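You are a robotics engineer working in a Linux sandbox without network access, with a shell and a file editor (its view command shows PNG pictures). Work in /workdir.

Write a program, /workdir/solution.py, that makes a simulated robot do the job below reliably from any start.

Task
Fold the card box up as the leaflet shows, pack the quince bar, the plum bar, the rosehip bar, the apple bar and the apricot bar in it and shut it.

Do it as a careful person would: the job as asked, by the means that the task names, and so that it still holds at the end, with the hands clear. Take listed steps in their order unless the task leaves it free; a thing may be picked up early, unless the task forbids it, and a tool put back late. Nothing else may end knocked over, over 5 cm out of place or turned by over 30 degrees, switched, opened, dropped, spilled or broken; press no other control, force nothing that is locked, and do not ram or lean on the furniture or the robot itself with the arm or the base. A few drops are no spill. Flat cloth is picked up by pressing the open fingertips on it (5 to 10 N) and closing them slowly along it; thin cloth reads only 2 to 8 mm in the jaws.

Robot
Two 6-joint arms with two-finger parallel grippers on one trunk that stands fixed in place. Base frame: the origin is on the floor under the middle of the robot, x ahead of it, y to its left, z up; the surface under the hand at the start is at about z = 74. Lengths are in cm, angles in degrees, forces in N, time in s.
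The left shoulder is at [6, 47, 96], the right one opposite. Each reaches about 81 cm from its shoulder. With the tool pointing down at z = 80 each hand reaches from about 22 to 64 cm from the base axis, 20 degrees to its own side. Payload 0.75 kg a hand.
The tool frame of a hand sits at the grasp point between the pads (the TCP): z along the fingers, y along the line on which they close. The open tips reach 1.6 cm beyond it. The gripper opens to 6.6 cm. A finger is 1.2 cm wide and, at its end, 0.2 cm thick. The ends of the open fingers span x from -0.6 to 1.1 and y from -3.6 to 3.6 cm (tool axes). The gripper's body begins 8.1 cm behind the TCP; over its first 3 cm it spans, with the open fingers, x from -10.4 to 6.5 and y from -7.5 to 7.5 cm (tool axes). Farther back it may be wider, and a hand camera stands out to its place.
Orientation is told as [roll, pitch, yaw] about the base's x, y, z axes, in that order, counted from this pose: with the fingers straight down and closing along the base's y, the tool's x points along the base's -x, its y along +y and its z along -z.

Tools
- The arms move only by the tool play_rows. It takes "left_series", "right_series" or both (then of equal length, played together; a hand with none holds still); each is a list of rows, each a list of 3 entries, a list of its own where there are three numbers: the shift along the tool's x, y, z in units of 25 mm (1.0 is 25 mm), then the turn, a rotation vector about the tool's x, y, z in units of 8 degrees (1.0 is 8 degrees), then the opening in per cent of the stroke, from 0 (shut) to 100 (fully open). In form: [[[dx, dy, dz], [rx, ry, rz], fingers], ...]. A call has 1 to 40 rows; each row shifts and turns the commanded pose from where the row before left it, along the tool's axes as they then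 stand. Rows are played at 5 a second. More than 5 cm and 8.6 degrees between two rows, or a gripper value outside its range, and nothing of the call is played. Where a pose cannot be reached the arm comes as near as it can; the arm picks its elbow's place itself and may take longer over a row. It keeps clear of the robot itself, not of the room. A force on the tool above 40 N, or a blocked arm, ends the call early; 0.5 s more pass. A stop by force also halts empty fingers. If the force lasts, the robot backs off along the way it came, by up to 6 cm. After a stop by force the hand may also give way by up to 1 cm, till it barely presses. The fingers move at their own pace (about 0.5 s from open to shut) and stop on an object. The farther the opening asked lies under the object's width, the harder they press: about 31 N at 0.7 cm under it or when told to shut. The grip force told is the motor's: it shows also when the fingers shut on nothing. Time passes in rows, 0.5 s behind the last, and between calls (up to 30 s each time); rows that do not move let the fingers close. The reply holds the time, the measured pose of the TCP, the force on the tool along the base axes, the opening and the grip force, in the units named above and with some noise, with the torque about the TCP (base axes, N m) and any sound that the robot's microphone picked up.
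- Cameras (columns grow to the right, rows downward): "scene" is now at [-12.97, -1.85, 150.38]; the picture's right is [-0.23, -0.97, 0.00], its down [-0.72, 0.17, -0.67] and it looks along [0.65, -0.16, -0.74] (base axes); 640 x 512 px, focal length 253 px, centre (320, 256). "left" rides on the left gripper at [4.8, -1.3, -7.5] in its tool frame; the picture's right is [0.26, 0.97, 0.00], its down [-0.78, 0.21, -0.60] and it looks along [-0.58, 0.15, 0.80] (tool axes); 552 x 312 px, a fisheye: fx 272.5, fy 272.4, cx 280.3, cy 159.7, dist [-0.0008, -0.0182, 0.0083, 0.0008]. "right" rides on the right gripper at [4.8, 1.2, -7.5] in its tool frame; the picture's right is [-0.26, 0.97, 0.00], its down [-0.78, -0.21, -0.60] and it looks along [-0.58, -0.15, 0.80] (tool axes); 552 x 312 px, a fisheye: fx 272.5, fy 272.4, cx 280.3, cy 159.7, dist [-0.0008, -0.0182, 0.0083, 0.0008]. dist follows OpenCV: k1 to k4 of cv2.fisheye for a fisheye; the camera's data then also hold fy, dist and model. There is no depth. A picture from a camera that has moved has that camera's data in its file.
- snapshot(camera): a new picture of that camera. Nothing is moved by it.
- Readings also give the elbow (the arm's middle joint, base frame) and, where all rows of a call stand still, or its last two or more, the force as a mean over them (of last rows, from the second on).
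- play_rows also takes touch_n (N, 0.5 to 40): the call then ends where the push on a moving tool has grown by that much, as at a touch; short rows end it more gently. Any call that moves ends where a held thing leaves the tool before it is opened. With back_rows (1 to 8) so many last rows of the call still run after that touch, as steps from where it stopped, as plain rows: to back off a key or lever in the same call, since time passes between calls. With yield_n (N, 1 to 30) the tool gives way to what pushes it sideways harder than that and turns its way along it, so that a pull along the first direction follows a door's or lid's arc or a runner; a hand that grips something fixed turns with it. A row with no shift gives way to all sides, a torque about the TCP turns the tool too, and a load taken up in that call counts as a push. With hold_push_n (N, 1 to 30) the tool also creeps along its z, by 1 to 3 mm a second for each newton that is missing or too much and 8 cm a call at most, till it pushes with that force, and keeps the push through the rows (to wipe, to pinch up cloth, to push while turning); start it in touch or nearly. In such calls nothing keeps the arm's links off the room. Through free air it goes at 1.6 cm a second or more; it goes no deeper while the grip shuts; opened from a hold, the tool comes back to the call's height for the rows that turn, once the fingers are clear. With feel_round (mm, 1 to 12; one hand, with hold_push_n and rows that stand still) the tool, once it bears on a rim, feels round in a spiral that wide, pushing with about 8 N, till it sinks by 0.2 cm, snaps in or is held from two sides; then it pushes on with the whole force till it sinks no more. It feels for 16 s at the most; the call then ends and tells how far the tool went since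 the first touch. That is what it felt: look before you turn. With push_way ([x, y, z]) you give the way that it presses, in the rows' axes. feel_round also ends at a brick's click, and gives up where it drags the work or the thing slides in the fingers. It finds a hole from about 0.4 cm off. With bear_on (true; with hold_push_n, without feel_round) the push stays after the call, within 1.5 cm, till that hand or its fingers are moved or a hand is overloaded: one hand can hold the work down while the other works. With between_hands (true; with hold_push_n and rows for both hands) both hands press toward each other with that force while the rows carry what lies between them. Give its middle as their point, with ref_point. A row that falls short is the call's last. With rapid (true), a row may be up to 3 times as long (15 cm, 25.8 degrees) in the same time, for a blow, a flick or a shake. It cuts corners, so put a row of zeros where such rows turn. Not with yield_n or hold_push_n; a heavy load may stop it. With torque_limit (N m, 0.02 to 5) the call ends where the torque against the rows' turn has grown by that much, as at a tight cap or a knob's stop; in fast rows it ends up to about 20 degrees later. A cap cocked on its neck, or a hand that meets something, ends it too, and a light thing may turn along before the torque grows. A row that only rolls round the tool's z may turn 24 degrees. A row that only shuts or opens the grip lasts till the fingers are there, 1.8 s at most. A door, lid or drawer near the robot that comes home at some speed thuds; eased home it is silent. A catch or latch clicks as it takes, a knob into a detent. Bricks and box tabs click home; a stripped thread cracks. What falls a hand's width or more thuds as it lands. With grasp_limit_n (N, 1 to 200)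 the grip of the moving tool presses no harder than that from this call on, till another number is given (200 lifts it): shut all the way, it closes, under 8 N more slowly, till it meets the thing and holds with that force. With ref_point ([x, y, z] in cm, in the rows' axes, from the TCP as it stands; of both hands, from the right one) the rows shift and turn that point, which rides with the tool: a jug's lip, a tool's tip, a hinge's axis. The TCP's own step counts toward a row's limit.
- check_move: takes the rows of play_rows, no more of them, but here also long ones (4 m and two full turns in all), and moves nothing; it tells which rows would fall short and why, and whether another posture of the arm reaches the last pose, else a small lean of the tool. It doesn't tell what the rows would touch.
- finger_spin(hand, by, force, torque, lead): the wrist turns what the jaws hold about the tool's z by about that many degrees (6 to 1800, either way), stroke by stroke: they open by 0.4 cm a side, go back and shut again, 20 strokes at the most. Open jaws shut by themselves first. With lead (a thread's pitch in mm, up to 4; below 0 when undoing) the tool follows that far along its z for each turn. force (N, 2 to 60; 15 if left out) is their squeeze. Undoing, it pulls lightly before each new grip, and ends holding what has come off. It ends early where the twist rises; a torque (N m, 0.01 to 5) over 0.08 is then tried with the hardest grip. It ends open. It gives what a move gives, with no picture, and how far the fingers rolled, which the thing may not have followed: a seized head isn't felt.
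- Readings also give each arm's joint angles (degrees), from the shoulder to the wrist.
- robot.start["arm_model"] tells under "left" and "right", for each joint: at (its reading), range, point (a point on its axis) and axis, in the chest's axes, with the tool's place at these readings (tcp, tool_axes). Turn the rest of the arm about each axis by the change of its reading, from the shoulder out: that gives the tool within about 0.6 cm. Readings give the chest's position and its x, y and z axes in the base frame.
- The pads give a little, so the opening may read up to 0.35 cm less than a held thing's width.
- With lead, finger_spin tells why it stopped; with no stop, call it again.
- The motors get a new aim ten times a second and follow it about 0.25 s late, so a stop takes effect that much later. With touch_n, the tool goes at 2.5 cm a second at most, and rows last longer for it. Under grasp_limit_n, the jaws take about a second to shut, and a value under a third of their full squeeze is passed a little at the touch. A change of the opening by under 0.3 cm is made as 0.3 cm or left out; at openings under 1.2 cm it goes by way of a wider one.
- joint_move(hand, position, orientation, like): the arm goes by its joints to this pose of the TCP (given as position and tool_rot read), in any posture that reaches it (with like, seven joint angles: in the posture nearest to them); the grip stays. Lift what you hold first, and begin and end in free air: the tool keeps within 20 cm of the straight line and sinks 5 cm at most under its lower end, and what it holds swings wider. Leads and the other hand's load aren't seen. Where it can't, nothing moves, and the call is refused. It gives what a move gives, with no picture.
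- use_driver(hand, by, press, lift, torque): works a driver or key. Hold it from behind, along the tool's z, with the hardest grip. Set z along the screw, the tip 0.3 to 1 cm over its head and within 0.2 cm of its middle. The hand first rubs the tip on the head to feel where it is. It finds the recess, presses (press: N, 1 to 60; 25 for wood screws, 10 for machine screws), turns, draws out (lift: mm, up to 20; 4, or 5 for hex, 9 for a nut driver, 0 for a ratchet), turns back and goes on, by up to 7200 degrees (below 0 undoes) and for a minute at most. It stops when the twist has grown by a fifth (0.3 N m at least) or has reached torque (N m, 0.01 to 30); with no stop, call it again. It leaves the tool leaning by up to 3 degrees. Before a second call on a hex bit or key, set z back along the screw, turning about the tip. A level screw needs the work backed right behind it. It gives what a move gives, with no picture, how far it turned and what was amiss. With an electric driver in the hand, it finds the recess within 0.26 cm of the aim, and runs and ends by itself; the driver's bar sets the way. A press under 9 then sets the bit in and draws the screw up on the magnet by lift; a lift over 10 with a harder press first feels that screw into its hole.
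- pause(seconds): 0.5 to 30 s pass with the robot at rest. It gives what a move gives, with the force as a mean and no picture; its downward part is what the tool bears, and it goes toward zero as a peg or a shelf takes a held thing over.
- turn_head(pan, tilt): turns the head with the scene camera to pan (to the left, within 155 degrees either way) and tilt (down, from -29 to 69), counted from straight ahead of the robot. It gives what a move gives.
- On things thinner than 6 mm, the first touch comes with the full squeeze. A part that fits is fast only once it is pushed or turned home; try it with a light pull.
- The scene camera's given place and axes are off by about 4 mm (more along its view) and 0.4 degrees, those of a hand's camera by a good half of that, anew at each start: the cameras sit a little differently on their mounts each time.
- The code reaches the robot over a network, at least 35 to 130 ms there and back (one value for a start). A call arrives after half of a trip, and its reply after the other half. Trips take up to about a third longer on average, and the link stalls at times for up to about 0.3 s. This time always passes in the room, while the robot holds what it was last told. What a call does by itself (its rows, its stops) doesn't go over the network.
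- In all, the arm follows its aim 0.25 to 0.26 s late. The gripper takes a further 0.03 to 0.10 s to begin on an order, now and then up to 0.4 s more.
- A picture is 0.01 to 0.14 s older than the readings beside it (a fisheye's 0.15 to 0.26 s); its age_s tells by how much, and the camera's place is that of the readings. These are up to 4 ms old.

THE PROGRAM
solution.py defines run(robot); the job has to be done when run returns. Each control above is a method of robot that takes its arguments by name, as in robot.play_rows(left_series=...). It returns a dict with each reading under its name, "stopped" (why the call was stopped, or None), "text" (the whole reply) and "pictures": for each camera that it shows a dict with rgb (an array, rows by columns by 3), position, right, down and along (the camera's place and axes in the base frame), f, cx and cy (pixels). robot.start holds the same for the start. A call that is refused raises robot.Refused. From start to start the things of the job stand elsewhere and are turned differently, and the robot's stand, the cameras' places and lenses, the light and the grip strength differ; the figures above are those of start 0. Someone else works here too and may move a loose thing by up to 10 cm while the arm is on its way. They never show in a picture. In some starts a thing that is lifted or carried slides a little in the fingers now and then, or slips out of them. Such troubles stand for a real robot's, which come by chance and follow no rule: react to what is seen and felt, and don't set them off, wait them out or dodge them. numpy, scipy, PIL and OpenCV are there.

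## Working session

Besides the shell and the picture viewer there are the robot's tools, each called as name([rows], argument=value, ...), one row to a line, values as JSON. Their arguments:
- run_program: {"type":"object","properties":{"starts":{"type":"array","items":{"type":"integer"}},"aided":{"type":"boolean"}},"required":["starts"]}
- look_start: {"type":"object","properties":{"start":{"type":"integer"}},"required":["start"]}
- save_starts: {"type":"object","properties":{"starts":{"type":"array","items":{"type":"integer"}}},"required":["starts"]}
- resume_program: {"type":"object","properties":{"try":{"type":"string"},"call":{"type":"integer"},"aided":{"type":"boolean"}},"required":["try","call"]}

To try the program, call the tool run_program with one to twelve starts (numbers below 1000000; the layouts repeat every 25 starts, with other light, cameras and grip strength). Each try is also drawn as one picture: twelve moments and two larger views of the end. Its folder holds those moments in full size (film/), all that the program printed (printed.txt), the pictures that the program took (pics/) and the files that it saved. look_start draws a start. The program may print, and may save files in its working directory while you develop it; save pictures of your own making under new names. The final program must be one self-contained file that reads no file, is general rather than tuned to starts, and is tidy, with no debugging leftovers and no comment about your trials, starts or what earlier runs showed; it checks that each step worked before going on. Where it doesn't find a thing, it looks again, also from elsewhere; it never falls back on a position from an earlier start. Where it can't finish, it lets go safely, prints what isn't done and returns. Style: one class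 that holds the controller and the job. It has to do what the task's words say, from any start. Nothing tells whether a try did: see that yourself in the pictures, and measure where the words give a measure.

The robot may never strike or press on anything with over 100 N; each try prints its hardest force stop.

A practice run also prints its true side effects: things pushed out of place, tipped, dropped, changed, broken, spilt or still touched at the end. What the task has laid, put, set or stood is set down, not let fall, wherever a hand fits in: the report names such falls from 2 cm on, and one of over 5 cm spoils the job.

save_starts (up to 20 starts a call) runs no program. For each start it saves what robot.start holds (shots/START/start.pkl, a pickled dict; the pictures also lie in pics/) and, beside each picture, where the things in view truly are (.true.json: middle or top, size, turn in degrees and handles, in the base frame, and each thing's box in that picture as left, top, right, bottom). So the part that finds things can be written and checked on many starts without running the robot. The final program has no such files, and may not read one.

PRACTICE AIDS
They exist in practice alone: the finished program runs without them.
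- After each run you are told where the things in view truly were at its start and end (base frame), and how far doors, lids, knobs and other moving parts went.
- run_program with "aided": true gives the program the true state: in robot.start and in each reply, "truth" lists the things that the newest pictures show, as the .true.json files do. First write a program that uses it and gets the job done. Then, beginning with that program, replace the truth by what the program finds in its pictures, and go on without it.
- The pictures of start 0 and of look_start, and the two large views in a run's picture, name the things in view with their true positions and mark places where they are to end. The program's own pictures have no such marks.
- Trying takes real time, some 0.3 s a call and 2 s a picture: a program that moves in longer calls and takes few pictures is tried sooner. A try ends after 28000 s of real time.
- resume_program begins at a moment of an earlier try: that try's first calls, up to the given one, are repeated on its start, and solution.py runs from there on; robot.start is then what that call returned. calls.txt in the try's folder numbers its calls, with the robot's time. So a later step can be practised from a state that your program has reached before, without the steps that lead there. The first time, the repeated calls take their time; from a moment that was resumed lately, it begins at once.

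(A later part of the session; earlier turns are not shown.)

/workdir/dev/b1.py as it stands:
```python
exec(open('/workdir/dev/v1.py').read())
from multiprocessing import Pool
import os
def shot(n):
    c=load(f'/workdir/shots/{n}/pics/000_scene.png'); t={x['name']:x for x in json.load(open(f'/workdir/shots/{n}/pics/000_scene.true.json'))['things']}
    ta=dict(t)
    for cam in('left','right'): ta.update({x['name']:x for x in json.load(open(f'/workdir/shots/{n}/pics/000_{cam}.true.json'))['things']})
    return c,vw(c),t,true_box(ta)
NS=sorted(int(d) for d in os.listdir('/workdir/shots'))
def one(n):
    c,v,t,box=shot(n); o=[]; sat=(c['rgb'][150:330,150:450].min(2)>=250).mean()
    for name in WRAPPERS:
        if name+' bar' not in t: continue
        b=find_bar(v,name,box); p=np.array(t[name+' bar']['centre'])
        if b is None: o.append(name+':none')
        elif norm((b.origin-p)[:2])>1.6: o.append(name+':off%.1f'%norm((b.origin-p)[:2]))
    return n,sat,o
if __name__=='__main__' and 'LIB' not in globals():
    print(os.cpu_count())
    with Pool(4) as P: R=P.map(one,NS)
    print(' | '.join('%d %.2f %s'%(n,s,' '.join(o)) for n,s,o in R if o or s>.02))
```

```bash
cd /workdir && wc -l src/*.py && cat src/a_maths.py
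```

```text
  155 src/a_maths.py
  342 src/b_things.py
  324 src/c_arms.py
  123 src/d_bars.py
  447 src/e_fold.py
 1391 total
"""Fold a flat card box, pack five bars in it and shut it, with two arms.

Lengths are in cm, angles in degrees, forces in N. The box's own axes are u (to its far side wall),
v (to its front wall, which lies to the robot's left) and up.
"""
import re
from contextlib import suppress
from types import SimpleNamespace

import cv2
import numpy as np
from scipy.ndimage import map_coordinates
from scipy.optimize import least_squares
from scipy.spatial.transform import Rotation

X, Y, Z = np.eye(3)
TABLE = 74.0


# ---------------------------------------------------------------------- geometry

def sin(a):
    return np.sin(np.radians(a))


def cos(a):
    return np.cos(np.radians(a))


def norm(v):
    return float(np.linalg.norm(v))


def unit(v):
    return np.asarray(v, float) / np.linalg.norm(v, axis=-1, keepdims=True)


def turn(v):
    """Rotation matrix of a rotation vector."""
    a = np.sqrt(v[0] ** 2 + v[1] ** 2 + v[2] ** 2)
    if a < 1e-9:
        return np.eye(3)
    k = np.array([[0, -v[2], v[1]], [v[2], 0, -v[0]], [-v[1], v[0], 0]]) / a
    return np.eye(3) + sin(a) * k + (1 - cos(a)) * k @ k


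def turn_of(m):
    return np.degrees(Rotation.from_matrix(m).as_rotvec())


def heading(axes):
    return np.degrees(np.arctan2(axes[1, 0] - axes[0, 1], axes[0, 0] + axes[1, 1]))


def grid(*ranges):
    return np.stack(np.meshgrid(*ranges), -1).reshape(-1, len(ranges)).astype(float)


def tool_axes(z, y):
    """Tool frame with the fingers along z, closing as nearly along y as they can."""
    z = unit(z)
    y = unit(np.asarray(y, float) - z * np.dot(y, z))
    return np.column_stack([np.cross(y, z), y, z])


# ---------------------------------------------------------------------- the arms

HANDS = ("left", "right")
JOINTS = [0, 1, 3, 4, 5, 6]
TOOL_DOWN = np.diag([-1.0, 1.0, -1.0])
JOINT_DRAG = np.array([0.23, 0.72, 0.6, 0.16, 0.2, 0.33])     # how far friction holds a joint back
JOINT_STIFFNESS = np.array([0.9, 4.6, 4.0, 0.22, 0.65, 0.2])  # N m per degree
STROKE = 6.6
WRIST = 20.0
# usual size of an arm's errors: joint offsets, the camera's shift and turn, the shoulder's shift and turn
ARM_ERRORS = np.r_[1.5, 1.5, 1.5, 4, 3, 4, [0.2] * 3, [0.25] * 3, [0.8] * 3, [0.5] * 3]
SCENE_ERRORS = np.r_[[0.5] * 3, [0.4] * 3]


def forward(arm, q):
    """Tool position, axes and Jacobian (per degree) of an ideal arm."""
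    rot, shift, points, axes = np.eye(3), np.zeros(3), [], []
    for point, axis, angle in zip(arm.points, arm.axes, q - arm.q0):
        points.append(rot @ point + shift)
        axes.append(rot @ axis)
        rot = rot @ turn(axis * angle)
        shift = points[-1] - rot @ point
    p, axes = rot @ arm.p0 + shift, np.array(axes)
    return p, rot @ arm.R0, np.vstack([np.radians(np.cross(axes, p - np.array(points))).T, axes.T])


def sag(arm, q):
    """How far the joints give under the arm's own weight."""
    rise = forward(arm, q)[2][2]
    return np.array([0, 0.22 - 1.83 * rise[1] + 1.6 * rise[2], 0.58, -1.95 * rise[3], -1.37 * rise[4], 0])


def inverse(arm, p, R, q):
    """Joint angles near q that give an ideal arm this pose, or None."""
    q = np.array(q, float)
    for _ in range(40):
        p1, R1, jac = forward(arm, q)
        err = np.r_[p - p1, turn_of(R @ R1.T)]
        if np.abs(err).max() < 2e-3:
            return q
        step = np.linalg.solve(jac.T @ jac + 1e-4 * np.eye(6), jac.T @ err)
        q += step * min(1, 25 / np.abs(step).max())
    return None


def true_pose(arm, q, errors=None):
    """Where the tool really is at these joint readings."""
    errors = arm.errors if errors is None else errors
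    p, R, _ = forward(arm, q + errors[:6])
    lean = turn(errors[15:18])
    return arm.shoulder + lean @ (p - arm.shoulder) + errors[12:15], lean @ R


def joints_for(arm, p, R, q):
    """Joint readings near q at which the tool really has this pose, or None."""
    lean = turn(arm.errors[15:18])
    q = inverse(arm, arm.shoulder + lean.T @ (p - arm.errors[12:15] - arm.shoulder), lean.T @ R, q + arm.errors[:6])
    if q is None:
        return None
    q = (q - arm.errors[:6] + 180) % 360 - 180
    return q if np.all(q > arm.limits[:, 0] + 1) and np.all(q < arm.limits[:, 1] - 1) else None


def posture(arm, p, R):
    """Joint readings for a pose, elbow up and wrist bent down, or None."""
    wrist, now = p - WRIST * R[:, 2] - arm.shoulder, arm.p0 - WRIST * arm.R0[:, 2] - arm.shoulder
    swing = np.degrees(np.arctan2(wrist[1], wrist[0]) - np.arctan2(now[1], now[0]))
    q = np.array([arm.q0[0] + swing * arm.axes[0][2], 10, 90, 0, 70, 0.0])
    R1 = forward(arm, q)[1]
    R1 = turn(turn_of(Rotation.align_vectors([R[:, 2]], [R1[:, 2]])[0].as_matrix())) @ R1
    q[5] = turn_of(R1.T @ R)[2] * np.sign(arm.axes[5] @ arm.R0[:, 2])
    return joints_for(arm, p, R, q)


def stretch(arm, p, R):
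    """Distance from the shoulder to the wrist at a tool pose."""
    return norm(p - WRIST * R[:, 2] - arm.shoulder)


def camera_pose(arm, q, errors):
    """Where the hand's camera really is at these joint readings, and its axes."""
    p, R = true_pose(arm, q, errors)
    return p + R @ (arm.mount[0] + errors[6:9]), R @ turn(errors[9:12]) @ arm.mount[1]


def fingertip(side=0, width=0.0):
    """End of a finger's pad in the tool frame; side is +1 or -1 along the tool's y."""
    return np.array([0.25, side * width / 2, 1.6])
```

```bash
cd /workdir && cat src/b_things.py
```

```text
# ---------------------------------------------------------------------- the things

def mirrored(half):
    return half + flipped(half)


def flipped(points):
    return [(-u, v) for u, v in points[::-1]]


def slab(parent, crease, out, outline, thick=0.3, label=np.zeros((0, 3))):
    """A convex plate, hinged to its parent; all is given on the flat blank. label: points on a white label's edges."""
    corners = np.c_[outline, np.zeros(len(outline))]
    points, tangents = [], []
    for a, b in zip(corners, np.roll(corners, -1, 0)):
        if norm(b - a) > 0.9:
            for t in np.linspace(0.3, norm(b - a) - 0.3, int(norm(b - a) / 0.45)):
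                points += [a + unit(b - a) * t + Z * z for z in (0, thick)]
                tangents += [unit(b - a)] * 2
    faces = np.vstack([np.cross(unit(np.roll(corners, -1, 0) - corners), Z), -Z, Z])
    return SimpleNamespace(
        parent=parent, crease=np.array([*crease, 0.15]), axis=np.cross([*out, 0], Z), faces=faces,
        bounds=np.r_[np.sum(faces[:-2] * corners, 1), 0, thick], middle=corners.mean(0) + Z * thick / 2,
        points=np.reshape(points, (-1, 3)), tangents=np.reshape(tangents, (-1, 3)), label=label)


SIDE = [(9.15, -9.33), (13.25, -9.33), (13.25, 9.33), (9.15, 9.33)]
FRONT_EAR = [(9.45, 9.33), (13.07, 9.33), (13.07, 12.45), (12.08, 14.48), (9.45, 14.48)]
BACK_EAR = [(9.45, -14.02), (12.07, -14.02), (13.06, -12.0), (13.06, -9.33), (9.45, -9.33)]
WING = [(8.7, -31.5), (11.92, -30.2), (11.93, -18.0), (11.5, -16.9), (10.8, -15.65), (9.7, -14.55), (8.7, -14.1)]
TAB = [(3.25, 18.25), (6.8, 18.25), (6.65, 18.53), (3.4, 18.53)]
BOX = {
    "floor": slab(None, (0, 0), (0, 0), mirrored([(9.15, -9.66), (9.15, 9.67)])),
    "far side": slab("floor", (9.15, 0), (1, 0), SIDE),
    "near side": slab("floor", (-9.15, 0), (-1, 0), flipped(SIDE)),
    "far front ear": slab("far side", (0, 9.33), (0, 1), FRONT_EAR),
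    "near front ear": slab("near side", (0, 9.33), (0, 1), flipped(FRONT_EAR)),
    "far back ear": slab("far side", (0, -9.33), (0, -1), BACK_EAR),
    "near back ear": slab("near side", (0, -9.33), (0, -1), flipped(BACK_EAR)),
    "front wall": slab("floor", (0, 9.67), (0, 1), mirrored([(9.3, 9.67), (9.3, 13.77)])),
    "wall top": slab("front wall", (0, 13.77), (0, 1), mirrored([(8.85, 13.77), (8.85, 14.45)])),
    "inner wall": slab("wall top", (0, 14.45), (0, 1), mirrored([(8.85, 14.45), (8.63, 18.25)])),
    "far tab": slab("inner wall", (0, 0), (0, 0), TAB),
    "near tab": slab("inner wall", (0, 0), (0, 0), flipped(TAB)),
    "back wall": slab("floor", (0, -9.66), (0, -1), mirrored([(9.15, -13.74), (9.15, -9.66)])),
    "lid": slab("back wall", (0, -13.74), (0, -1), mirrored([(8.7, -32.1), (8.7, -13.74)])),
    "flap": slab("lid", (0, -32.1), (0, -1), mirrored([(6.98, -35.45), (8.15, -32.1)])),
    "far wing": slab("lid", (8.7, 0), (1, 0), WING),
    "near wing": slab("lid", (-8.7, 0), (-1, 0), flipped(WING)),
}
BAR = {"bar": slab(None, (0, 0), (0, 0), mirrored([(2.2, -2.9), (2.2, 2.9)]), 1.8,
                   grid(np.linspace(-1.6, 1.6, 11), (-1.2, 1.2), 1.8))}


def thing(shape, origin, axes, angles=()):
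    return SimpleNamespace(shape=shape, origin=np.array(origin, float), axes=axes, angles=dict(angles))


def frames(it):
    """For each plate, the turn and shift that take points of the flat shape to where they now are."""
    placed = {}
    for name, plate in it.shape.items():
        R, t = placed.get(plate.parent, (it.axes, it.origin))
        fold = turn(plate.axis * it.angles.get(name, 0))
        placed[name] = R @ fold, t + R @ (plate.crease - fold @ plate.crease)
    return placed


def changed(it, change, creases=()):
    """The thing shifted and turned in its own axes by change[:6], and bent at these creases by the rest."""
    angles = {**it.angles, **{name: it.angles.get(name, 0) + by for name, by in zip(creases, change[6:])}}
    return thing(it.shape, it.origin + it.axes @ change[:3], it.axes @ turn(change[3:6]), angles)


def covers(it, eye, points):
    """Whether the lines of sight from the eye through these points meet the thing."""
    hit = np.zeros(len(points), bool)
    for name, (R, t) in frames(it).items():
        plate = it.shape[name]
        rate = (points - eye) @ R @ plate.faces.T + 1e-12
        at = (plate.bounds - plate.faces @ R.T @ (eye - t)) / rate
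        hit |= np.where(rate < 0, at, 0).max(1) < np.where(rate > 0, at, np.inf).min(1)
    return hit


# ---------------------------------------------------------------------- pictures

def camera_axes(picture):
    return Rotation.from_matrix(np.column_stack([picture["right"], picture["down"], picture["along"]])).as_matrix()


def make_view(picture, position, axes):
    """A picture, balanced on the pale table, as maps of how pale and how coloured each pixel is."""
    rgb = cv2.GaussianBlur(picture["rgb"].astype(np.float32), (0, 0), 0.6) + 8
    view = SimpleNamespace(position=position, axes=axes, dist=picture.get("dist"),
                           focal=np.array([picture["f"], picture.get("fy", picture["f"])]),
                           centre=np.array([picture["cx"], picture["cy"]]))
    ground = np.stack(np.meshgrid(np.arange(24, 60), np.arange(-55, 30), TABLE), -1).reshape(-1, 3)
    colours = np.stack([sample(rgb[..., k], project(view, ground)) for k in range(3)], 1)
    colours = colours[np.isfinite(colours[:, 0])]
    colours = colours if len(colours) > 50 else rgb.reshape(-1, 3)
    table = colours[colours[:, 2] >= 0.75 * np.percentile(colours[:, 2], 90)]
    dim = table[table.max(1) <= max(255, np.percentile(table.max(1), 5))]
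    white = np.median(dim / dim[:, 2:], 0) * np.median(table[:, 2])
    weight = (rgb / white).min(2, keepdims=True) ** 12
    glare = cv2.GaussianBlur(np.dstack([rgb * weight, weight])[::4, ::4], (0, 0), 4)
    glare = cv2.resize(glare, rgb.shape[1::-1])
    view.rgb = rgb * (glare[..., 3:] + 0.1) / (glare[..., :3] + 0.1 * white)
    view.pale = view.rgb.min(2)
    view.tint = np.log((view.rgb.max(2) + 0.1) / (view.pale + 0.1))
    return view


def project(view, points):
    q = (points - view.position) @ view.axes
    if view.dist is None:
        return view.centre + view.focal * q[..., :2] / np.maximum(q[..., 2:], 1e-3)
    r = np.maximum(np.hypot(q[..., :1], q[..., 1:2]), 1e-9)
    angle = np.minimum(np.arctan2(r, q[..., 2:]), 1.4)
    return view.centre + view.focal * q[..., :2] / r * angle * np.polyval([*view.dist[::-1], 1], angle ** 2)


def sample(image, pixels):
    return map_coordinates(image, [pixels[..., 1] - 0.5, pixels[..., 0] - 0.5], order=1, cval=np.nan)


def silhouette(it, eye):
    """Points on the thing's outline as seen from the eye, and on its label's: plate, place on it, place, and the way outward."""
    names, local, points, outs, printed = [], [], [], [], []
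    for name, (R, t) in frames(it).items():
        plate = it.shape[name]
        world = plate.points @ R.T + t
        out = unit(np.cross(world - eye, plate.tangents @ R.T))
        outs.append(out * np.sign(np.sum(out * ((plate.points - plate.middle) @ R.T), 1))[:, None])
        outs.append(-unit(plate.label * Y) @ R.T)
        names += [name] * len(world) + [name] * len(plate.label)
        local += [plate.points, plate.label]
        points += [world, plate.label @ R.T + t]
        printed += [False] * len(world) + [True] * len(plate.label)
    parts = [np.array(names), np.vstack(local), np.vstack(points), np.vstack(outs), np.array(printed)]
    for beyond in (0.02, 0.35, 0.8):
        free = parts[4] | ~covers(it, eye, parts[2] + beyond * parts[3])
        parts = [part[free] for part in parts]
    return parts[:4]


def contrast(view, inside, outside):
    """How much the pixels at these places look like a coloured thing beside the pale table, from -1 to 1."""
    a, b = project(view, inside), project(view, outside)
    step = np.clip((sample(view.tint, a) - sample(view.tint, b)) / 0.25, -1, 1)
    return np.nan_to_num(np.where(step > 0, step * (sample(view.pale, b) > sample(view.pale, a)), step))


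def best_move(view, it, pivot, moves, margin):
    """The thing, moved by whichever (shift, turn about the pivot) best lays its outline on the picture's."""
    _, _, points, outs = silhouette(it, view.position)
    keep = slice(None, None, max(1, len(points) // 120))
    turns = Rotation.from_rotvec(moves[:, 3:], degrees=True).as_matrix()
    inside, outside = [(points[keep] + side * margin * outs[keep] - pivot) @ turns.transpose(0, 2, 1)
                       + pivot + moves[:, None, :3] for side in (-1, 1)]
    best = contrast(view, inside, outside).sum(1).argmax()
    return thing(it.shape, pivot + turns[best] @ (it.origin - pivot) + moves[best, :3], turns[best] @ it.axes, it.angles)


def find_edges(view, points, outs, reach):
    """Pixels of outline points, their normals, and how far along these an edge against the table lies (or nan)."""
    pixels = project(view, points)
    normals = unit(project(view, points + 0.02 * outs) - pixels + 1e-9)
    steps = np.arange(-reach - 3, reach + 3.1, 0.5)
    line = pixels[:, None] + steps[:, None] * normals[:, None]
    along = normals[:, None, ::-1] * (1, -1)
    pale, tint = [sum(sample(image, line + k * along) for k in (-1, 0, 1)) / 3 for image in (view.pale, view.tint)]
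    slope = np.nan_to_num(pale[:, 6:-4] - pale[:, 4:-6])
    real = (tint[:, :-10] - tint[:, 10:] > 0.12) & (pale[:, 10:] > 1.12 * pale[:, :-10]) & (pale[:, 10:] > 0.3)
    before, here, after = slope[:, :-2], slope[:, 1:-1], slope[:, 2:]
    score = here * (real[:, 1:-1] & (here >= before) & (here > after))
    rows, k = np.arange(len(points)), score.argmax(1)
    fine = 0.25 * (before - after) / np.minimum(before - 2 * here + after, -1e-6)
    return pixels, normals, np.where(score[rows, k] > 0.03, steps[6:-6][k] + fine[rows, k], np.nan)


def fit(views, guess, spread, bends=None, reaches=(6, 4, 3, 2, 2), slack=1.2):
    """Lay a thing's outline on the pictures; spread and bends tell how far pose and creases may be off."""
    creases = list(bends or ())
    prior = np.diag(np.maximum(np.r_[spread, [bends[name] for name in creases]], 1e-3) ** -2.0)
    change = np.zeros(len(prior))
    for reach in reaches:
        it = changed(guess, change, creases)
        nudged = [frames(changed(guess, change + 0.01 * way, creases)) for way in np.eye(len(change))]
        gaps, rates, plates = [], [], []
        for view in views:
            names, local, points, outs = silhouette(it, view.position)
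            pixels, normals, gap = find_edges(view, points, outs, reach)
            moved = np.zeros((len(change), len(points), 3))
            for name in set(names):
                moved[:, names == name] = [local[names == name] @ f[name][0].T + f[name][1] for f in nudged]
            found = np.isfinite(gap)
            rates.append(np.sum((project(view, moved) - pixels) * normals, 2).T[found] / 0.01)
            gaps.append(gap[found])
            plates.append(names[found])
        gap, rate, step = np.concatenate(gaps), np.vstack(rates), np.zeros(len(change))
        for scale in np.maximum(reach / np.array([1.5, 2, 3, 4]), 0.6 * slack):
            weight = (1 + ((gap - rate @ step) / scale) ** 2) ** -2
            known = rate.T @ (rate * weight[:, None])
            step = np.linalg.solve(known + prior, rate.T @ (weight * gap) - prior @ change)
        change = change + step
    it = changed(guess, change, creases)
    it.known, it.doubt = known, np.sqrt(np.diag(np.linalg.inv(known + prior)))
    it.matched = list(np.concatenate(plates)[np.abs(gap - rate @ step) < slack])
    return it


def bent(it, angles):
    return thing(it.shape, it.origin, it.axes, {**it.angles, **angles})


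def best_fold(view, it, choices):
    """The thing with whichever of these angles covers most card and least bare table; the earlier wins a tie."""
    options = [bent(it, angles) for angles in choices]
    points = np.vstack([(part * plate.points[::4] + (1 - part) * plate.middle) @ R.T + t
                        for option in options for name, (R, t) in frames(option).items()
                        for plate in [it.shape[name]] for part in (0.5, 0.8, 1) if len(plate.points)])
    pixels, once = np.unique(np.round(project(view, points)), axis=0, return_index=True)
    tint, pale = sample(view.tint, pixels), sample(view.pale, pixels)
    evidence = 1.0 * ((tint > 0.2) & (pale > 0.15)) - ((tint < 0.12) & (pale > 0.4))
    scores = np.array([evidence @ covers(option, view.position, points[once]) for option in options])
    return options[np.argmax(scores >= scores.max() - 6)]


def sighting(view, it, q=None):
    """What a fit tells of a camera's place: the thing's pose in the camera's axes, and how far to trust it."""
    scatter = np.linalg.inv(it.known / 0.8 ** 2 + 1e-3 * np.eye(6)) + np.diag(np.r_[[0.04] * 3, [0.08] * 3] ** 2)
    return (q, view.axes.T @ (it.origin - view.position), view.axes.T @ it.axes,
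            np.linalg.cholesky(np.linalg.inv(scatter)).T)


def camera_errors(camera, usual, blank, sightings):
    """The errors for which camera(q, errors) sees the blank where it lies, and each sighting's misfit."""
    def misfit(errors):
        parts = []
        for q, offset, axes, trust in sightings:
            p, R = camera(q, errors)
            parts.append(trust @ np.r_[blank.axes.T @ (p + R @ offset - blank.origin), turn_of(blank.axes.T @ R @ axes)])
        return np.r_[np.concatenate(parts), errors / usual]

    best = least_squares(misfit, np.zeros(len(usual)), x_scale=usual, max_nfev=10)
    return best.x, np.linalg.norm(best.fun[:-len(usual)].reshape(-1, 6), axis=1)


CELL = 0.4
PLAN = np.stack(np.meshgrid(np.arange(20, 74, CELL), np.arange(-30, 50, CELL), TABLE, indexing="ij"), -1)[:, :, 0]
# hue, how far it may be off, least tint, least brightness
WRAPPERS = {"quince": (55, 13, 0.25, 0.55), "plum": (290, 32, 0.2, 0.2), "rosehip": (1, 14, 0.45, 0.4),
            "apple": (100, 27, 0.28, 0.3), "apricot": (28, 11, 0.55, 0.6)}


def wrapper(view, name):
    """A map of the pixels that have this bar's colour."""
    hue, off, tint, bright = WRAPPERS[name]
    hsv = cv2.cvtColor(view.rgb.astype(np.float32), cv2.COLOR_RGB2HSV)
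    return ((np.abs((hsv[..., 0] - hue + 180) % 360 - 180) < off) & (view.tint > tint) & (hsv[..., 2] > bright)) * 1.0


def find_bar(view, name, box):
    """The bar of this colour, lying on the table beside the box, or None."""
    points = PLAN + 1.3 * Z
    shown = np.nan_to_num(sample(wrapper(view, name), project(view, points)))
    shown[shown > 0] *= ~covers(box, view.position, points[shown > 0])
    blobs = cv2.GaussianBlur(shown, (0, 0), 2.2 / CELL) - cv2.GaussianBlur(shown, (0, 0), 5 / CELL)
    best, most = None, 0.35
    for _ in range(3):
        peak = np.unravel_index(blobs.argmax(), blobs.shape)
        if blobs[peak] < 0.04:
            break
        near = np.linalg.norm(PLAN - PLAN[peak], axis=2) < 5.5
        middle = np.average(PLAN[near], 0, shown[near] + 1e-9)
        blobs[near] = 0
        zoom = view.focal[0] / norm(middle - view.position)
        reaches = np.round(np.maximum(zoom * np.array([0.8, 0.5, 0.3, 0.2]), (4, 3, 2, 2)))
        for yaw in (0, 45, 90, 135):
            moves = grid(np.arange(-1.5, 1.6, 0.5), np.arange(-1.5, 1.6, 0.5), 0, 0, 0, (-18, -9, 0, 9, 18))
            guess = best_move(view, thing(BAR, middle, turn(Z * yaw)), middle, moves, 0.5)
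            bar = fit([view], guess, (1, 1, 0, 0, 0, 15), None, reaches, max(1.2, 0.1 * zoom))
            share = len(bar.matched) / len(silhouette(bar, view.position)[0])
            if share > most:
                best, most = bar, share
    return best


def find_packed(view, name, box):
    """Where in the box the bar of this colour lies, in the box's axes, or None."""
    places = grid(np.arange(-8.8, 8.9, CELL), np.arange(-9.2, 8.9, CELL), 1.8)
    shown = places[sample(wrapper(view, name), project(view, box.origin + places @ box.axes.T)) > 0.5, :2]
    if len(shown):
        near = np.linalg.norm(shown - shown[:, None], axis=2) < 6
        shown = shown[near[near.sum(1).argmax()]]
    return shown.mean(0) if len(shown) * CELL ** 2 > 6 else None


def bare_table(view, box):
    """For each cell of the plan, how far it is to the next thing or table edge."""
    pixels = project(view, PLAN)
    bare = (sample(view.pale, pixels) > 0.4) & (sample(view.tint, pixels) < 0.17)
    bare[bare] = ~covers(box, view.position, PLAN[bare])
    return cv2.distanceTransform(cv2.medianBlur(bare.astype(np.uint8), 5), cv2.DIST_L2, 5) * CELL


def bar_grasp(bar, lead, tilt):
    """Tool pose on a bar; the fingers lean by tilt along the level way that is turned by lead from its length."""
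    way = turn(Z * (heading(bar.axes) + lead)) @ Y
    R = tool_axes(way * sin(tilt) - Z * cos(tilt), np.cross(Z, way))
    return bar.origin + Z * (0.45 + 0.6 * sin(tilt)) + way * 0.5 * sin(tilt) - R @ fingertip(), R


def pinch_pose(box, crease, out, fold, reach, lean, flip, width=0.3):
    """Tool pose on a plate that stands at the angle fold, the tips reach from its crease; opens outward."""
    along = box.axes @ (out * cos(fold) + Z * sin(fold))
    face = box.axes @ (Z * cos(fold) - out * sin(fold))
    R = tool_axes(-along * cos(lean) + box.axes @ np.cross(out, Z) * sin(lean), face * flip)
    return at(box, crease) + along * reach + face * 0.15 - R @ fingertip(flip, width), R


def at(it, *place):
    return it.origin + it.axes @ np.hstack(place)


def swung(pose, pivot, rotation):
    """A position and axes, turned about a pivot."""
    return pivot + rotation @ (pose[0] - pivot), rotation @ pose[1]


def lid_angles(opened):
    """The folds of back wall and lid when the lid has been swung this far from lying flat."""
    back = min(0.85 * opened, 90)
    return {"back wall": back, "lid": opened - back}


def wall_chain(front, top):
    """Where the inner wall's crease lies, seen from the front wall's crease."""
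    return np.array([0, 4.1 * cos(front) + 0.68 * cos(front + top), 4.1 * sin(front) + 0.68 * sin(front + top)])
```

```bash
cd /workdir && cat /tmp/fb.py; cat dev/b3.py; cat dev/b2.py
```

```text
def fit_bar(view, middle):
    """The bar that lies about here, with the share of its outline that shows."""
    zoom = view.focal[0] / norm(middle - view.position)
    reaches = np.round(np.maximum(zoom * np.array([0.5, 0.3, 0.2]), (3, 2, 2)))
    moves, bars = grid(np.arange(-2, 2.1, 0.5), np.arange(-2, 2.1, 0.5), 0, 0, 0, (-15, 0, 15)), []
    for yaw in (0, 45, 90, 135):
        guess = best_move(view, thing(BAR, middle, turn(Z * yaw)), middle, moves, 0.5)
        bar = fit([view], guess, (1, 1, 0, 0, 0, 15), None, reaches, max(1.2, 0.1 * zoom))
        _, _, points, outs = silhouette(bar, view.position)
        bar.share = len(bar.matched) / len(points); c=contrast(view,points-.5*outs,points+.5*outs)
        bar.c=c[:-22].mean(),min(c[-22:-11].mean(),c[-11:].mean()); bar.score=bar.share+sum(bar.c)/2
        bars.append(bar)
    return max(bars, key=lambda bar: bar.score)


HUES=((55, 20, 0.12, 0.55), (290, 32, 0.2, 0.2), (1, 14, 0.3, 0.4), (100, 27, 0.15, 0.3), (28, 13, 0.25, 0.6))
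def find_bars(view, box):
    points, found, bars = PLAN + 1.3 * Z, [], []
    pixels = project(view, points)
    hsv = cv2.cvtColor(view.rgb.astype(np.float32), cv2.COLOR_RGB2HSV)
    for hue, off, tint, bright in HUES:
        wrapper = (np.abs((hsv[..., 0] - hue + 180) % 360 - 180) < off) & (view.tint > tint) & (hsv[..., 2] > bright)
        shown = np.nan_to_num(sample(wrapper * 1.0, pixels))
        shown[shown > 0] *= ~covers(box, view.position, points[shown > 0])
        blobs = cv2.GaussianBlur(shown, (0, 0), 2.2 / CELL) - cv2.GaussianBlur(shown, (0, 0), 5 / CELL)
        for k in range(3):
            peak = np.unravel_index(blobs.argmax(), blobs.shape)
            if blobs[peak] > 0.04:
                near = np.linalg.norm(PLAN - PLAN[peak], axis=2) < 4.5
                b=fit_bar(view, np.average(PLAN[near], 0, shown[near] + 1e-9)); b.s=(k,b.score,b.share,*b.c,blobs[peak]); found.append(b)
                blobs[near] = 0
    for b in sorted(found,key=lambda b:-b.score):
        if all(norm(b.origin-o.origin)>4.2 for o in bars): bars.append(b)
    return bars
exec(open('/workdir/dev/v1.py').read()); exec(open('/tmp/fb.py').read())
from multiprocessing import Pool
B=pickle.load(open('/tmp/B.pkl','rb'))
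def one(b):
    tag,c,p,ax,(o,bax,ang),bars,kind=b; v=make_view(c,p,ax); t0=time.time(); box=thing(BOX,o,bax,ang); F=find_bars(v,box); dt=time.time()-t0; out=[]; used=set()
    for f in F:
        k=min(bars,key=lambda k:norm((bars[k][0]-f.origin)[:2])); d=(f.origin-bars[k][0])[:2]; ok=norm(d)<2 and k not in used
        if ok: used.add(k)
        loc=bax.T@(f.origin-o); inbox=abs(loc[:2]).max()<9
        out.append((tag,kind,k if ok else None,f.s,f.origin[:2],d,(heading(f.axes)-bars[k][1]+90)%180-90,inbox,norm(project(v,f.origin)-(290,90))))
    for k in bars:
        if k not in used and kind in('start','head') and abs(bax.T@(bars[k][0]-o))[:2].max()>9: out.append((tag,kind,k,None,bars[k][0][:2],0,0,0,0))
    return out,dt
with Pool(2) as P: R=P.map(one,[b for b in B if b[-1] in sys.argv[1:]])
print('time',np.mean([r[1] for r in R])); R=sum((r[0] for r in R),[]); pickle.dump(R,open('/tmp/R.pkl','wb'))
for kind in sys.argv[1:]:
    K=[r for r in R if r[1]==kind]; tr=[r for r in K if r[2] and r[3]]; fa=[r for r in K if not r[2]]
    print(kind,'true',len(tr),np.percentile([r[3][1] for r in tr],(0,1,5,25,50)),'false',len(fa),np.percentile([r[3][1] for r in fa]+[0],(50,90,99,100)))
    if kind=='hover': tr=[r for r in tr if r[8]<70]
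    print('   err',np.percentile([norm(r[5]) for r in tr],(50,90,99)),'yaw',np.percentile([abs(r[6]) for r in tr],(50,90,99)),len(tr))
    print('   low',*['%s %s %s;'%(r[0],r[2],np.array(r[3])) for r in sorted(tr,key=lambda r:r[3][1])[:5]])
    print('   false',*['%s %s %s;'%(r[0],r[4].round(),np.array(r[3])) for r in sorted(fa,key=lambda r:-r[3][1])[:7]])
    print('   missed',*['%s %s %s;'%(r[0],r[2],r[4].round()) for r in K if r[2] and not r[3]][:12])
"build benchmark of views: (tag, picture, position, axes, box, true bars, kind)"
LIB=1
exec(open('/workdir/dev/b1.py').read())
B=[]
for n in NS:
    c,v,t,box=shot(n)
    g=fit([v],box,(2,2,0,0,0,5),None,(8,6,4,3,2)); off=(g.origin-box.origin)*(1,1,0)
    B.append((f's{n}',c,v.position,v.axes,(g.origin,g.axes,{}),{k[:-4]:(np.array(x['centre'])+off,x['yaw']) for k,x in t.items() if k.endswith(' bar')},'start'))
for d in sorted(glob.glob('/workdir/runs/06[5-9]_*')):
    name=d.split('/')[-1]; r=Run(name)
    if not any(e[2].get('truth') for e in r.L[:3]): continue
    where={int(l.split()[0]):l.split()[1] for l in open(d+'/all.txt') if ' snap ' in l}; seen=[(n,pickle.loads(b)) for n,_,b in r.P['seen']]
    for k,(h,f) in r.snaps.items():
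        w=where.get(k,'')
        if not ('see_bars' in w or w.startswith('pick')): continue
        kb,(o,ax,ang,_)=[s for s in seen if s[0]<=k][-1]; tb=r.box(kb); D=turn(Z*heading(ax@tb.axes.T)); c,v=r.view(k); t=r.truth(k+1 if h!='scene' else k)
        bars={n:(o*(1,1,0)+D@(np.array(t[n+' bar']['centre'])-tb.origin*(1,1,0)),t[n+' bar']['yaw']+heading(D)) for n in WRAPPERS if n+' bar' in t}
        B.append((f'{name}:{k}',c,v.position,v.axes,(o,ax,ang),bars,'hover' if w.startswith('pick') else 'head' if h=='scene' else 'high'))
pickle.dump(B,open('/tmp/B.pkl','wb')); print({k:sum(b[-1]==k for b in B) for k in('start','head','high','hover')})
```

```bash
cd /workdir && cat src/c_arms.py
```

```text
# ---------------------------------------------------------------------- the job

REST = {"left": np.array([30.0, 38, 98]), "right": np.array([32.0, -42, 98])}
# tool poses (x, y, z, roll, pitch, yaw) from which a hand looks at the flat blank to learn its errors
VIEWPOINTS = {
    "left": [(27, 13, 90, -20, -30, -50), (32, 12, 89, -30, 5, -80), (41, 14, 87, -55, -35, -30),
             (36, 12, 94, -5, -35, -140), (34, -2, 93, 55, 0, -95), (39, -9, 86, -10, 50, 140),
             (38, -7, 89, -25, 45, 45)],
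    "right": [(30, -38, 93, 20, 0, -5), (43, -41, 85, 30, -30, 65), (44, -25, 94, 60, 20, -130),
              (30, -11, 94, 40, 30, -130), (32, -19, 89, -45, 25, 20), (36, -9, 93, -30, 15, -90),
              (44, -42, 96, -45, 35, -140)],
}
CREASES = [name for name, plate in BOX.items() if norm(plate.axis)]
HANDLE_BENDS = {"front wall": 18, "wall top": 11, "inner wall": 12}
SPRING_BACK = 0.585  # the part of a fold that card keeps
TRIES = 4
PARK_LINE = 17.0
PACK_TILT = 25
HOVER = np.array([1.0, 0, -6.5])  # where, in its own axes, a hand stands back from a bar to look at it
SLOTS = np.array([(0, -0.9), (-4.8, -5.5), (4.8, -5.5), (-4.8, 3.7), (4.8, 3.7)])


class BoxJob:
    """Drives both arms and does the job. A check that fails raises RuntimeError; run() then tries again."""

    def __init__(self, robot):
        self.robot = robot
        self.reply = robot.start
        self.arms = {hand: self.make_arm(hand) for hand in HANDS}
        self.scene_errors = np.zeros(6)
        self.box = thing(BOX, (40, -18, TABLE), np.eye(3))
        self.handle = None
        self.bars = {}
        self.carried = set()
        self.packed = {}
        self.clicks = 0
        self.retrying = False

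    def check(self, good, trouble):
        if not good:
            raise RuntimeError(trouble)

    # ------------------------------------------------------------------ arms

    def make_arm(self, hand):
        start = self.robot.start
        model, chest, picture = start["arm_model"][hand], np.array(start["chest position"]), start["pictures"][hand]
        arm = SimpleNamespace(
            q0=np.array(model["at"])[JOINTS], points=np.array(model["point"])[JOINTS] + chest,
            axes=unit(np.array(model["axis"])[JOINTS]), limits=np.array(model["range"])[JOINTS],
            p0=np.array(model["tcp"]) + chest, R0=Rotation.from_matrix(np.array(model["tool_axes"]).T).as_matrix(),
            errors=np.zeros(18), grip=100.0, effort=1.0)
        arm.shoulder = arm.points[1]
        arm.mount = arm.R0.T @ (picture["position"] - arm.p0), arm.R0.T @ camera_axes(picture)
        self.settle(arm, arm.q0)
        return arm

    def settle(self, arm, q):
        """Note that an arm has come to stand at these joint readings, under a command that is only roughly known."""
        arm.q, arm.way, arm.load = q, np.zeros(6), np.zeros(3)
        arm.sent, arm.adrift = forward(arm, q - sag(arm, q))[:2], True

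    def read_joints(self, hand):
        rough = np.array(self.reply[hand + "_joint angles"])[JOINTS]
        R = Rotation.from_euler("xyz", self.reply[hand + "_tool_rot"], degrees=True).as_matrix() @ TOOL_DOWN
        fine = inverse(self.arms[hand], np.array(self.reply[hand + "_position"]), R, rough)
        return fine if fine is not None and np.abs(fine - rough).max() < 0.5 else rough

    def pose(self, hand):
        """Where the tool is."""
        return true_pose(self.arms[hand], self.read_joints(hand))

    def aim(self, hand):
        """Where the tool was last asked to be."""
        return true_pose(self.arms[hand], self.arms[hand].q)

    def resting(self, hand):
        return norm(self.aim(hand)[0] - REST[hand]) < 1

    def width(self, hand):
        return self.reply[hand + "_gripper_width"]

    def reaches(self, hand, p, R, most=56.5):
        q = posture(self.arms[hand], p, R) if 26 < stretch(self.arms[hand], p, R) < most else None
        return q is not None and q[4] > 15 and abs(q[5]) < 160

    def trace(self, hand, stops, step, swing):
        """Joints, grip and load row by row along straight lines through stops of (p, R[, grip[, load]])."""
        arm = self.arms[hand]
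        (p0, R0), grip0, load0, q, rows = self.aim(hand), arm.grip, arm.load, arm.q, []
        for p, R, *more in stops:
            grip, load = more[0] if more else grip0, more[1] if len(more) > 1 else np.zeros(3)
            spin = turn_of(R0.T @ R)
            count = int(max(norm(p - p0) / step, norm(spin) / swing) - 1e-3) + 1
            for t in np.arange(1, count + 1) / count:
                q = joints_for(arm, p0 + (p - p0) * t, R0 @ turn(spin * t), q)
                self.check(q is not None, f"the {hand} hand cannot reach {np.round(p, 1)}")
                rows.append((q, grip0 + (grip - grip0) * t, load0 + (load - load0) * t))
            p0, R0, grip0, load0 = p, R, grip, load
        return rows

    def encode(self, hand, rows):
        """Rows for play_rows; each leads by what friction, weight and the wanted push hold back."""
        arm, series = self.arms[hand], []
        for q, grip, load in rows:
            arm.way = np.clip(arm.way + (q - arm.q) / 0.06, -1, 1)
            torque = np.degrees(forward(arm, q + arm.errors[:6])[2][:3].T @ load) * arm.effort / 100
            p, R, _ = forward(arm, q + arm.way * JOINT_DRAG - sag(arm, q) + torque / JOINT_STIFFNESS)
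            shift, spin = arm.sent[1].T @ (p - arm.sent[0]), turn_of(arm.sent[1].T @ R)
            part = min(1, 4.9 / max(norm(shift), 1e-9), 8.5 / max(norm(spin), 1e-9))
            series.append([list(shift * part / 2.5), list(spin * part / 8), float(np.clip(grip, 0, 100))])
            arm.sent = arm.sent[0] + arm.sent[1] @ shift * part, arm.sent[1] @ turn(spin * part)
            arm.q, arm.grip, arm.load = q, grip, load
        return series

    def play(self, rows, **options):
        """Play rows of joints for one hand or both.

        Card that slides off a finger is no reason to stop, and a hand that pushed too hard goes on more gently.
        """
        count, done, stops = max(len(r) for r in rows.values()), 0, 0
        rows = {hand: r + [r[-1]] * (count - len(r)) for hand, r in rows.items()}
        while done < count:
            series = {hand + "_series": self.encode(hand, r[done:done + 40]) for hand, r in rows.items()}
            self.reply = self.robot.play_rows(**series, **options)
            self.clicks += self.reply["text"].count("click")
            trouble = self.reply["stopped"] or "out of reach" in self.reply["text"] and "a hand fell short of its aim"
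            if not trouble:
                done += 40
                continue
            for hand, arm in self.arms.items():  # a stop resets the commands of both arms
                rows.setdefault(hand, [(arm.q, arm.grip, arm.load)] * count)
                self.settle(arm, self.read_joints(hand))
            stop, stops = re.search(r"row (\d+) \((\w+) hand.*(left the tool|passed its limit)", trouble), stops + 1
            self.check(stop and stops < 8, trouble)
            row, hand = done + int(stop[1]) - 1, stop[2]
            done = min(max(row, done + 1), count - 1)
            if stop[3] == "passed its limit":
                self.arms[hand].effort -= 0.25
                self.check(self.arms[hand].effort > 0.4 and max(norm(r[2]) for r in rows[hand]) > 5, trouble)

    def move(self, step=2.0, swing=5.0, **stops):
        self.play({hand: self.trace(hand, hand_stops, step, swing) for hand, hand_stops in stops.items()})

    def grip(self, hand, opening, load=np.zeros(3), **options):
        self.play({hand: [(self.arms[hand].q, opening, load)]}, **options)

    def shift(self, hand, *steps):
        """Move a hand by these steps, one after the other, without turning it."""
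        p, R = self.aim(hand)
        self.move(**{hand: [(p + by, R) for by in np.cumsum(steps, 0)]})

    def wait(self, seconds):
        self.reply = self.robot.pause(seconds=seconds)

    def fly(self, **goals):
        """Take hands through free air to (p, R[, grip]): the tip goes straight, the joints choose the turn."""
        rows = {}
        for hand, (p, R, *grip) in goals.items():
            arm, p0 = self.arms[hand], self.aim(hand)[0]
            goal = posture(arm, p, R)
            self.check(goal is not None, f"the {hand} hand cannot reach {np.round(p, 1)}")
            axes = [true_pose(arm, arm.q + (goal - arm.q) * t)[1] for t in np.linspace(0, 1, 9)]
            spin = sum(norm(turn_of(a.T @ b)) for a, b in zip(axes, axes[1:]))
            count, rows[hand] = int(max(norm(p - p0) / 3, spin / 6.5)) + 1, []
            for t in np.arange(1, count + 1) / count:
                q = arm.q + (goal - arm.q) * t
                straight = joints_for(arm, p0 + (p - p0) * t, true_pose(arm, q)[1], q)
                near = straight is not None and np.abs(straight - q).max() < 30
                rows[hand].append((straight if near else q, grip[0] if grip else arm.grip, np.zeros(3)))
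        self.play(rows)

    def rest(self, *hands):
        """Take hands out of the way; an arm whose command is no longer known exactly is given it anew."""
        self.fly(**{hand: (REST[hand], TOOL_DOWN, 100) for hand in hands})
        for hand in hands:
            arm = self.arms[hand]
            arm.effort = 1.0
            if arm.adrift:
                p, R = arm.sent
                angles = Rotation.from_matrix(R @ TOOL_DOWN).as_euler("xyz", degrees=True)
                self.reply = self.robot.joint_move(hand=hand, position=list(p), orientation=list(angles))
                arm.adrift = False

    def outward(self, hand, point):
        """Tool axes for touching a point from above; they lean the more the farther it is from the shoulder."""
        way = (point - self.arms[hand].shoulder) * (1, 1, 0)
        tilt = np.interp(norm(way), (30, 62), (0, 25))
        return tool_axes(unit(way) * sin(tilt) - Z * cos(tilt), np.cross(Z, way))

    def press(self, hand, point, R, opening, force):
        p = point - R @ fingertip()
        self.fly(**{hand: (p + 8 * Z, R, opening)})
        self.move(1, **{hand: [(p + 0.5 * Z, R), (p, R), (p, R), (p, R, opening, -force * Z)]})

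    # ------------------------------------------------------------------ eyes

    def look(self, camera="scene"):
        picture = self.robot.snapshot(camera=camera)["pictures"][camera]
        if camera == "scene":
            return make_view(picture, picture["position"] + self.scene_errors[:3],
                             turn(self.scene_errors[3:]) @ camera_axes(picture))
        arm = self.arms[camera]
        return make_view(picture, *camera_pose(arm, self.read_joints(camera), arm.errors))

    def look_from(self, hand, eye, target):
        """The view of a hand's camera from this place; the hand then rests again."""
        mount, ways = self.arms[hand].mount, []
        for spin in range(0, 360, 20):
            R = tool_axes(target - eye, turn(Z * spin) @ Y) @ turn(-12 * X) @ mount[1].T
            p = eye - R @ mount[0]
            if self.reaches(hand, p, R):
                q = posture(self.arms[hand], p, R)
                ways.append((abs(q[3]) + abs(q[5]) + 2 * abs(q[4] - 70), p, R))
        self.check(ways, f"the {hand} hand's camera cannot get to {np.round(eye)}")
        self.fly(**{hand: (*min(ways, key=lambda way: way[0])[1:], 100)})
        self.wait(0.6)
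        view = self.look(hand)
        self.rest(hand)
        return view

    def look_round(self):
        """Views of the table: the head's, and then those of hands that are at rest."""
        yield self.look()
        for hand, x, y in (("left", 40, 26), ("left", 42, 6), ("right", 40, -14)):
            if self.resting(hand):
                yield self.look_from(hand, np.array([x, y, 110.0]), np.array([x + 3, y - 3, TABLE]))

    def see_box(self, choices=()):
        """Find the box lying on the table, with the angles noted or one of these choices of angles; gives the view."""
        near = grid(np.arange(-2, 2.1, 0.8), np.arange(-2, 2.1, 0.8), 0, 0, 0, np.arange(-6, 7, 2))
        wide = grid(np.arange(-18, 19, 2.25), np.arange(-24, 25, 2.4), 0, 0, 0, np.arange(-56, 57, 7))
        bends = {name: 25 if any(name in angles for angles in choices) else 4 for name in CREASES}
        for view in self.look_round():
            guess = self.box
            fits = [fit([view], best_move(view, start, start.origin, near, 0.8), (2, 2, 0, 0, 0, 5), bends)
                    for start in (guess, best_move(view, guess, guess.origin, wide, 1.6))]
            best = max(fits, key=lambda it: len(it.matched))
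            if choices:
                guess = best_fold(view, thing(BOX, best.origin, best.axes, guess.angles), [{}, *choices])
                best = fit([view], guess, (2, 2, 0, 0, 0, 5), dict.fromkeys(CREASES, 4))
            if len(best.matched) > 0.3 * len(silhouette(best, view.position)[0]) and best.doubt[:2].max() < 0.25:
                self.box = thing(BOX, best.origin, best.axes, guess.angles)
                return view
        self.check(False, "the box is not to be seen")

    def see_tipped(self, expected):
        """The box as it hangs from the left hand, with the bends of its lid."""
        view = self.look()
        moves = grid(*[np.arange(-1.5, 1.6, 0.75)] * 2, 0, 0, 0, (-4, -2, 0, 2, 4))
        seen = fit([view], best_move(view, expected, expected.origin, moves, 0.8), (0.8, 0.8, 0.8, 3, 3, 3),
                   dict.fromkeys(CREASES, 2))
        self.check(len(seen.matched) > 80, "the box does not hang as it should")
        return seen

    def see_fold(self, name):
        """How far a plate is folded, as the right hand's camera sees it from above."""
        plate = BOX[name]
        out = np.cross(Z, (BOX[plate.parent] if "ear" in name else plate).axis)
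        self.see_box()
        view = self.look_from("right", at(self.box, plate.middle - 7 * out + 25 * Z), at(self.box, plate.middle - 2 * out))
        bends, reaches = dict.fromkeys(CREASES, 4), (10, 6, 4, 3, 2)
        seen = fit([view], self.box, (0.3, 0.3, 0, 0, 0, 0.5), {**bends, name: 25}, reaches)
        guess = best_fold(view, bent(seen, {name: self.box.angles.get(name, 0)}), [{}] + [{name: a} for a in range(0, 101, 5)])
        seen = fit([view], guess, (0.3, 0.3, 0, 0, 0, 0.5), bends, reaches)
        self.check(len(seen.matched) > 15, "the box is not where it was")
        self.box.angles[name] = seen.angles[name]
        return seen.angles[name]

    def see_lid(self):
        """How far the lid is swung over: 0 is flat and 180 is shut."""
        self.see_box([lid_angles(opened) for opened in range(0, 181, 6)])
        return self.box.angles["back wall"] + self.box.angles["lid"]

    def see_bars(self):
        """Find the bars, on the table or in the box; gives the head's view."""
        self.bars, views = {}, []
        for view in self.look_round():
            views.append(view)
            for name in WRAPPERS:
                place = find_packed(view, name, self.box) if name in self.carried else None
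                if place is not None:
                    self.packed[name] = place
                elif name not in self.packed and name not in self.bars:
                    bar = find_bar(view, name, self.box)
                    if bar is not None:
                        self.bars[name] = bar
            self.bars = {name: bar for name, bar in self.bars.items() if name not in self.packed}
            if len(self.bars) + len(self.packed) == len(WRAPPERS):
                return views[0]
        self.check(False, "a bar is not to be seen")

    def calibrate(self):
        """Learn the errors of the head's camera and of both arms from the flat blank."""
        self.reply = self.robot.turn_head(pan=-8, tilt=50)
        self.rest(*HANDS)
        self.scene_errors = np.zeros(6)
        view = self.see_box()
        blank, loose = self.box, (5, 5, 5, 15, 15, 15)
        self.scene_errors, _ = camera_errors(lambda _, e: (view.position + e[:3], turn(e[3:]) @ view.axes),
                                             SCENE_ERRORS, blank, [sighting(view, fit([view], blank, loose))])
        for hand, arm in self.arms.items():
            arm.errors, sightings, misfits = np.zeros(18), [], []
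            for *p, roll, pitch, yaw in VIEWPOINTS[hand]:
                R = Rotation.from_euler("xyz", (roll, pitch, yaw), degrees=True).as_matrix() @ TOOL_DOWN
                self.fly(**{hand: (np.array(p, float), R)})
                self.wait(0.6)
                view = self.look(hand)
                span = np.linspace(-1, 1, 15) * (11 if len(sightings) < 3 else 4)
                moves = grid(0, 0, 0, span, span, span[1::3])
                moves[:, 3:] = moves[:, 3:] @ view.axes.T
                seen = fit([view], best_move(view, blank, view.position, moves, 0.7), loose, reaches=(14, 10, 6, 4, 3, 2))
                if len(seen.matched) > 60:
                    sightings.append(sighting(view, seen, self.read_joints(hand)))
                    while sightings:
                        arm.errors, misfits = camera_errors(lambda q, e: camera_pose(arm, q, e), ARM_ERRORS, blank, sightings)
                        if misfits.max() < 7:
                            break
                        del sightings[misfits.argmax()]
            self.rest(hand)
            self.check(len(sightings) >= 5, f"the {hand} hand's camera did not make out the blank")
        self.see_box()
        self.check(norm(self.box.origin - blank.origin) < 0.4, "the blank was moved while the hands looked at it")
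```

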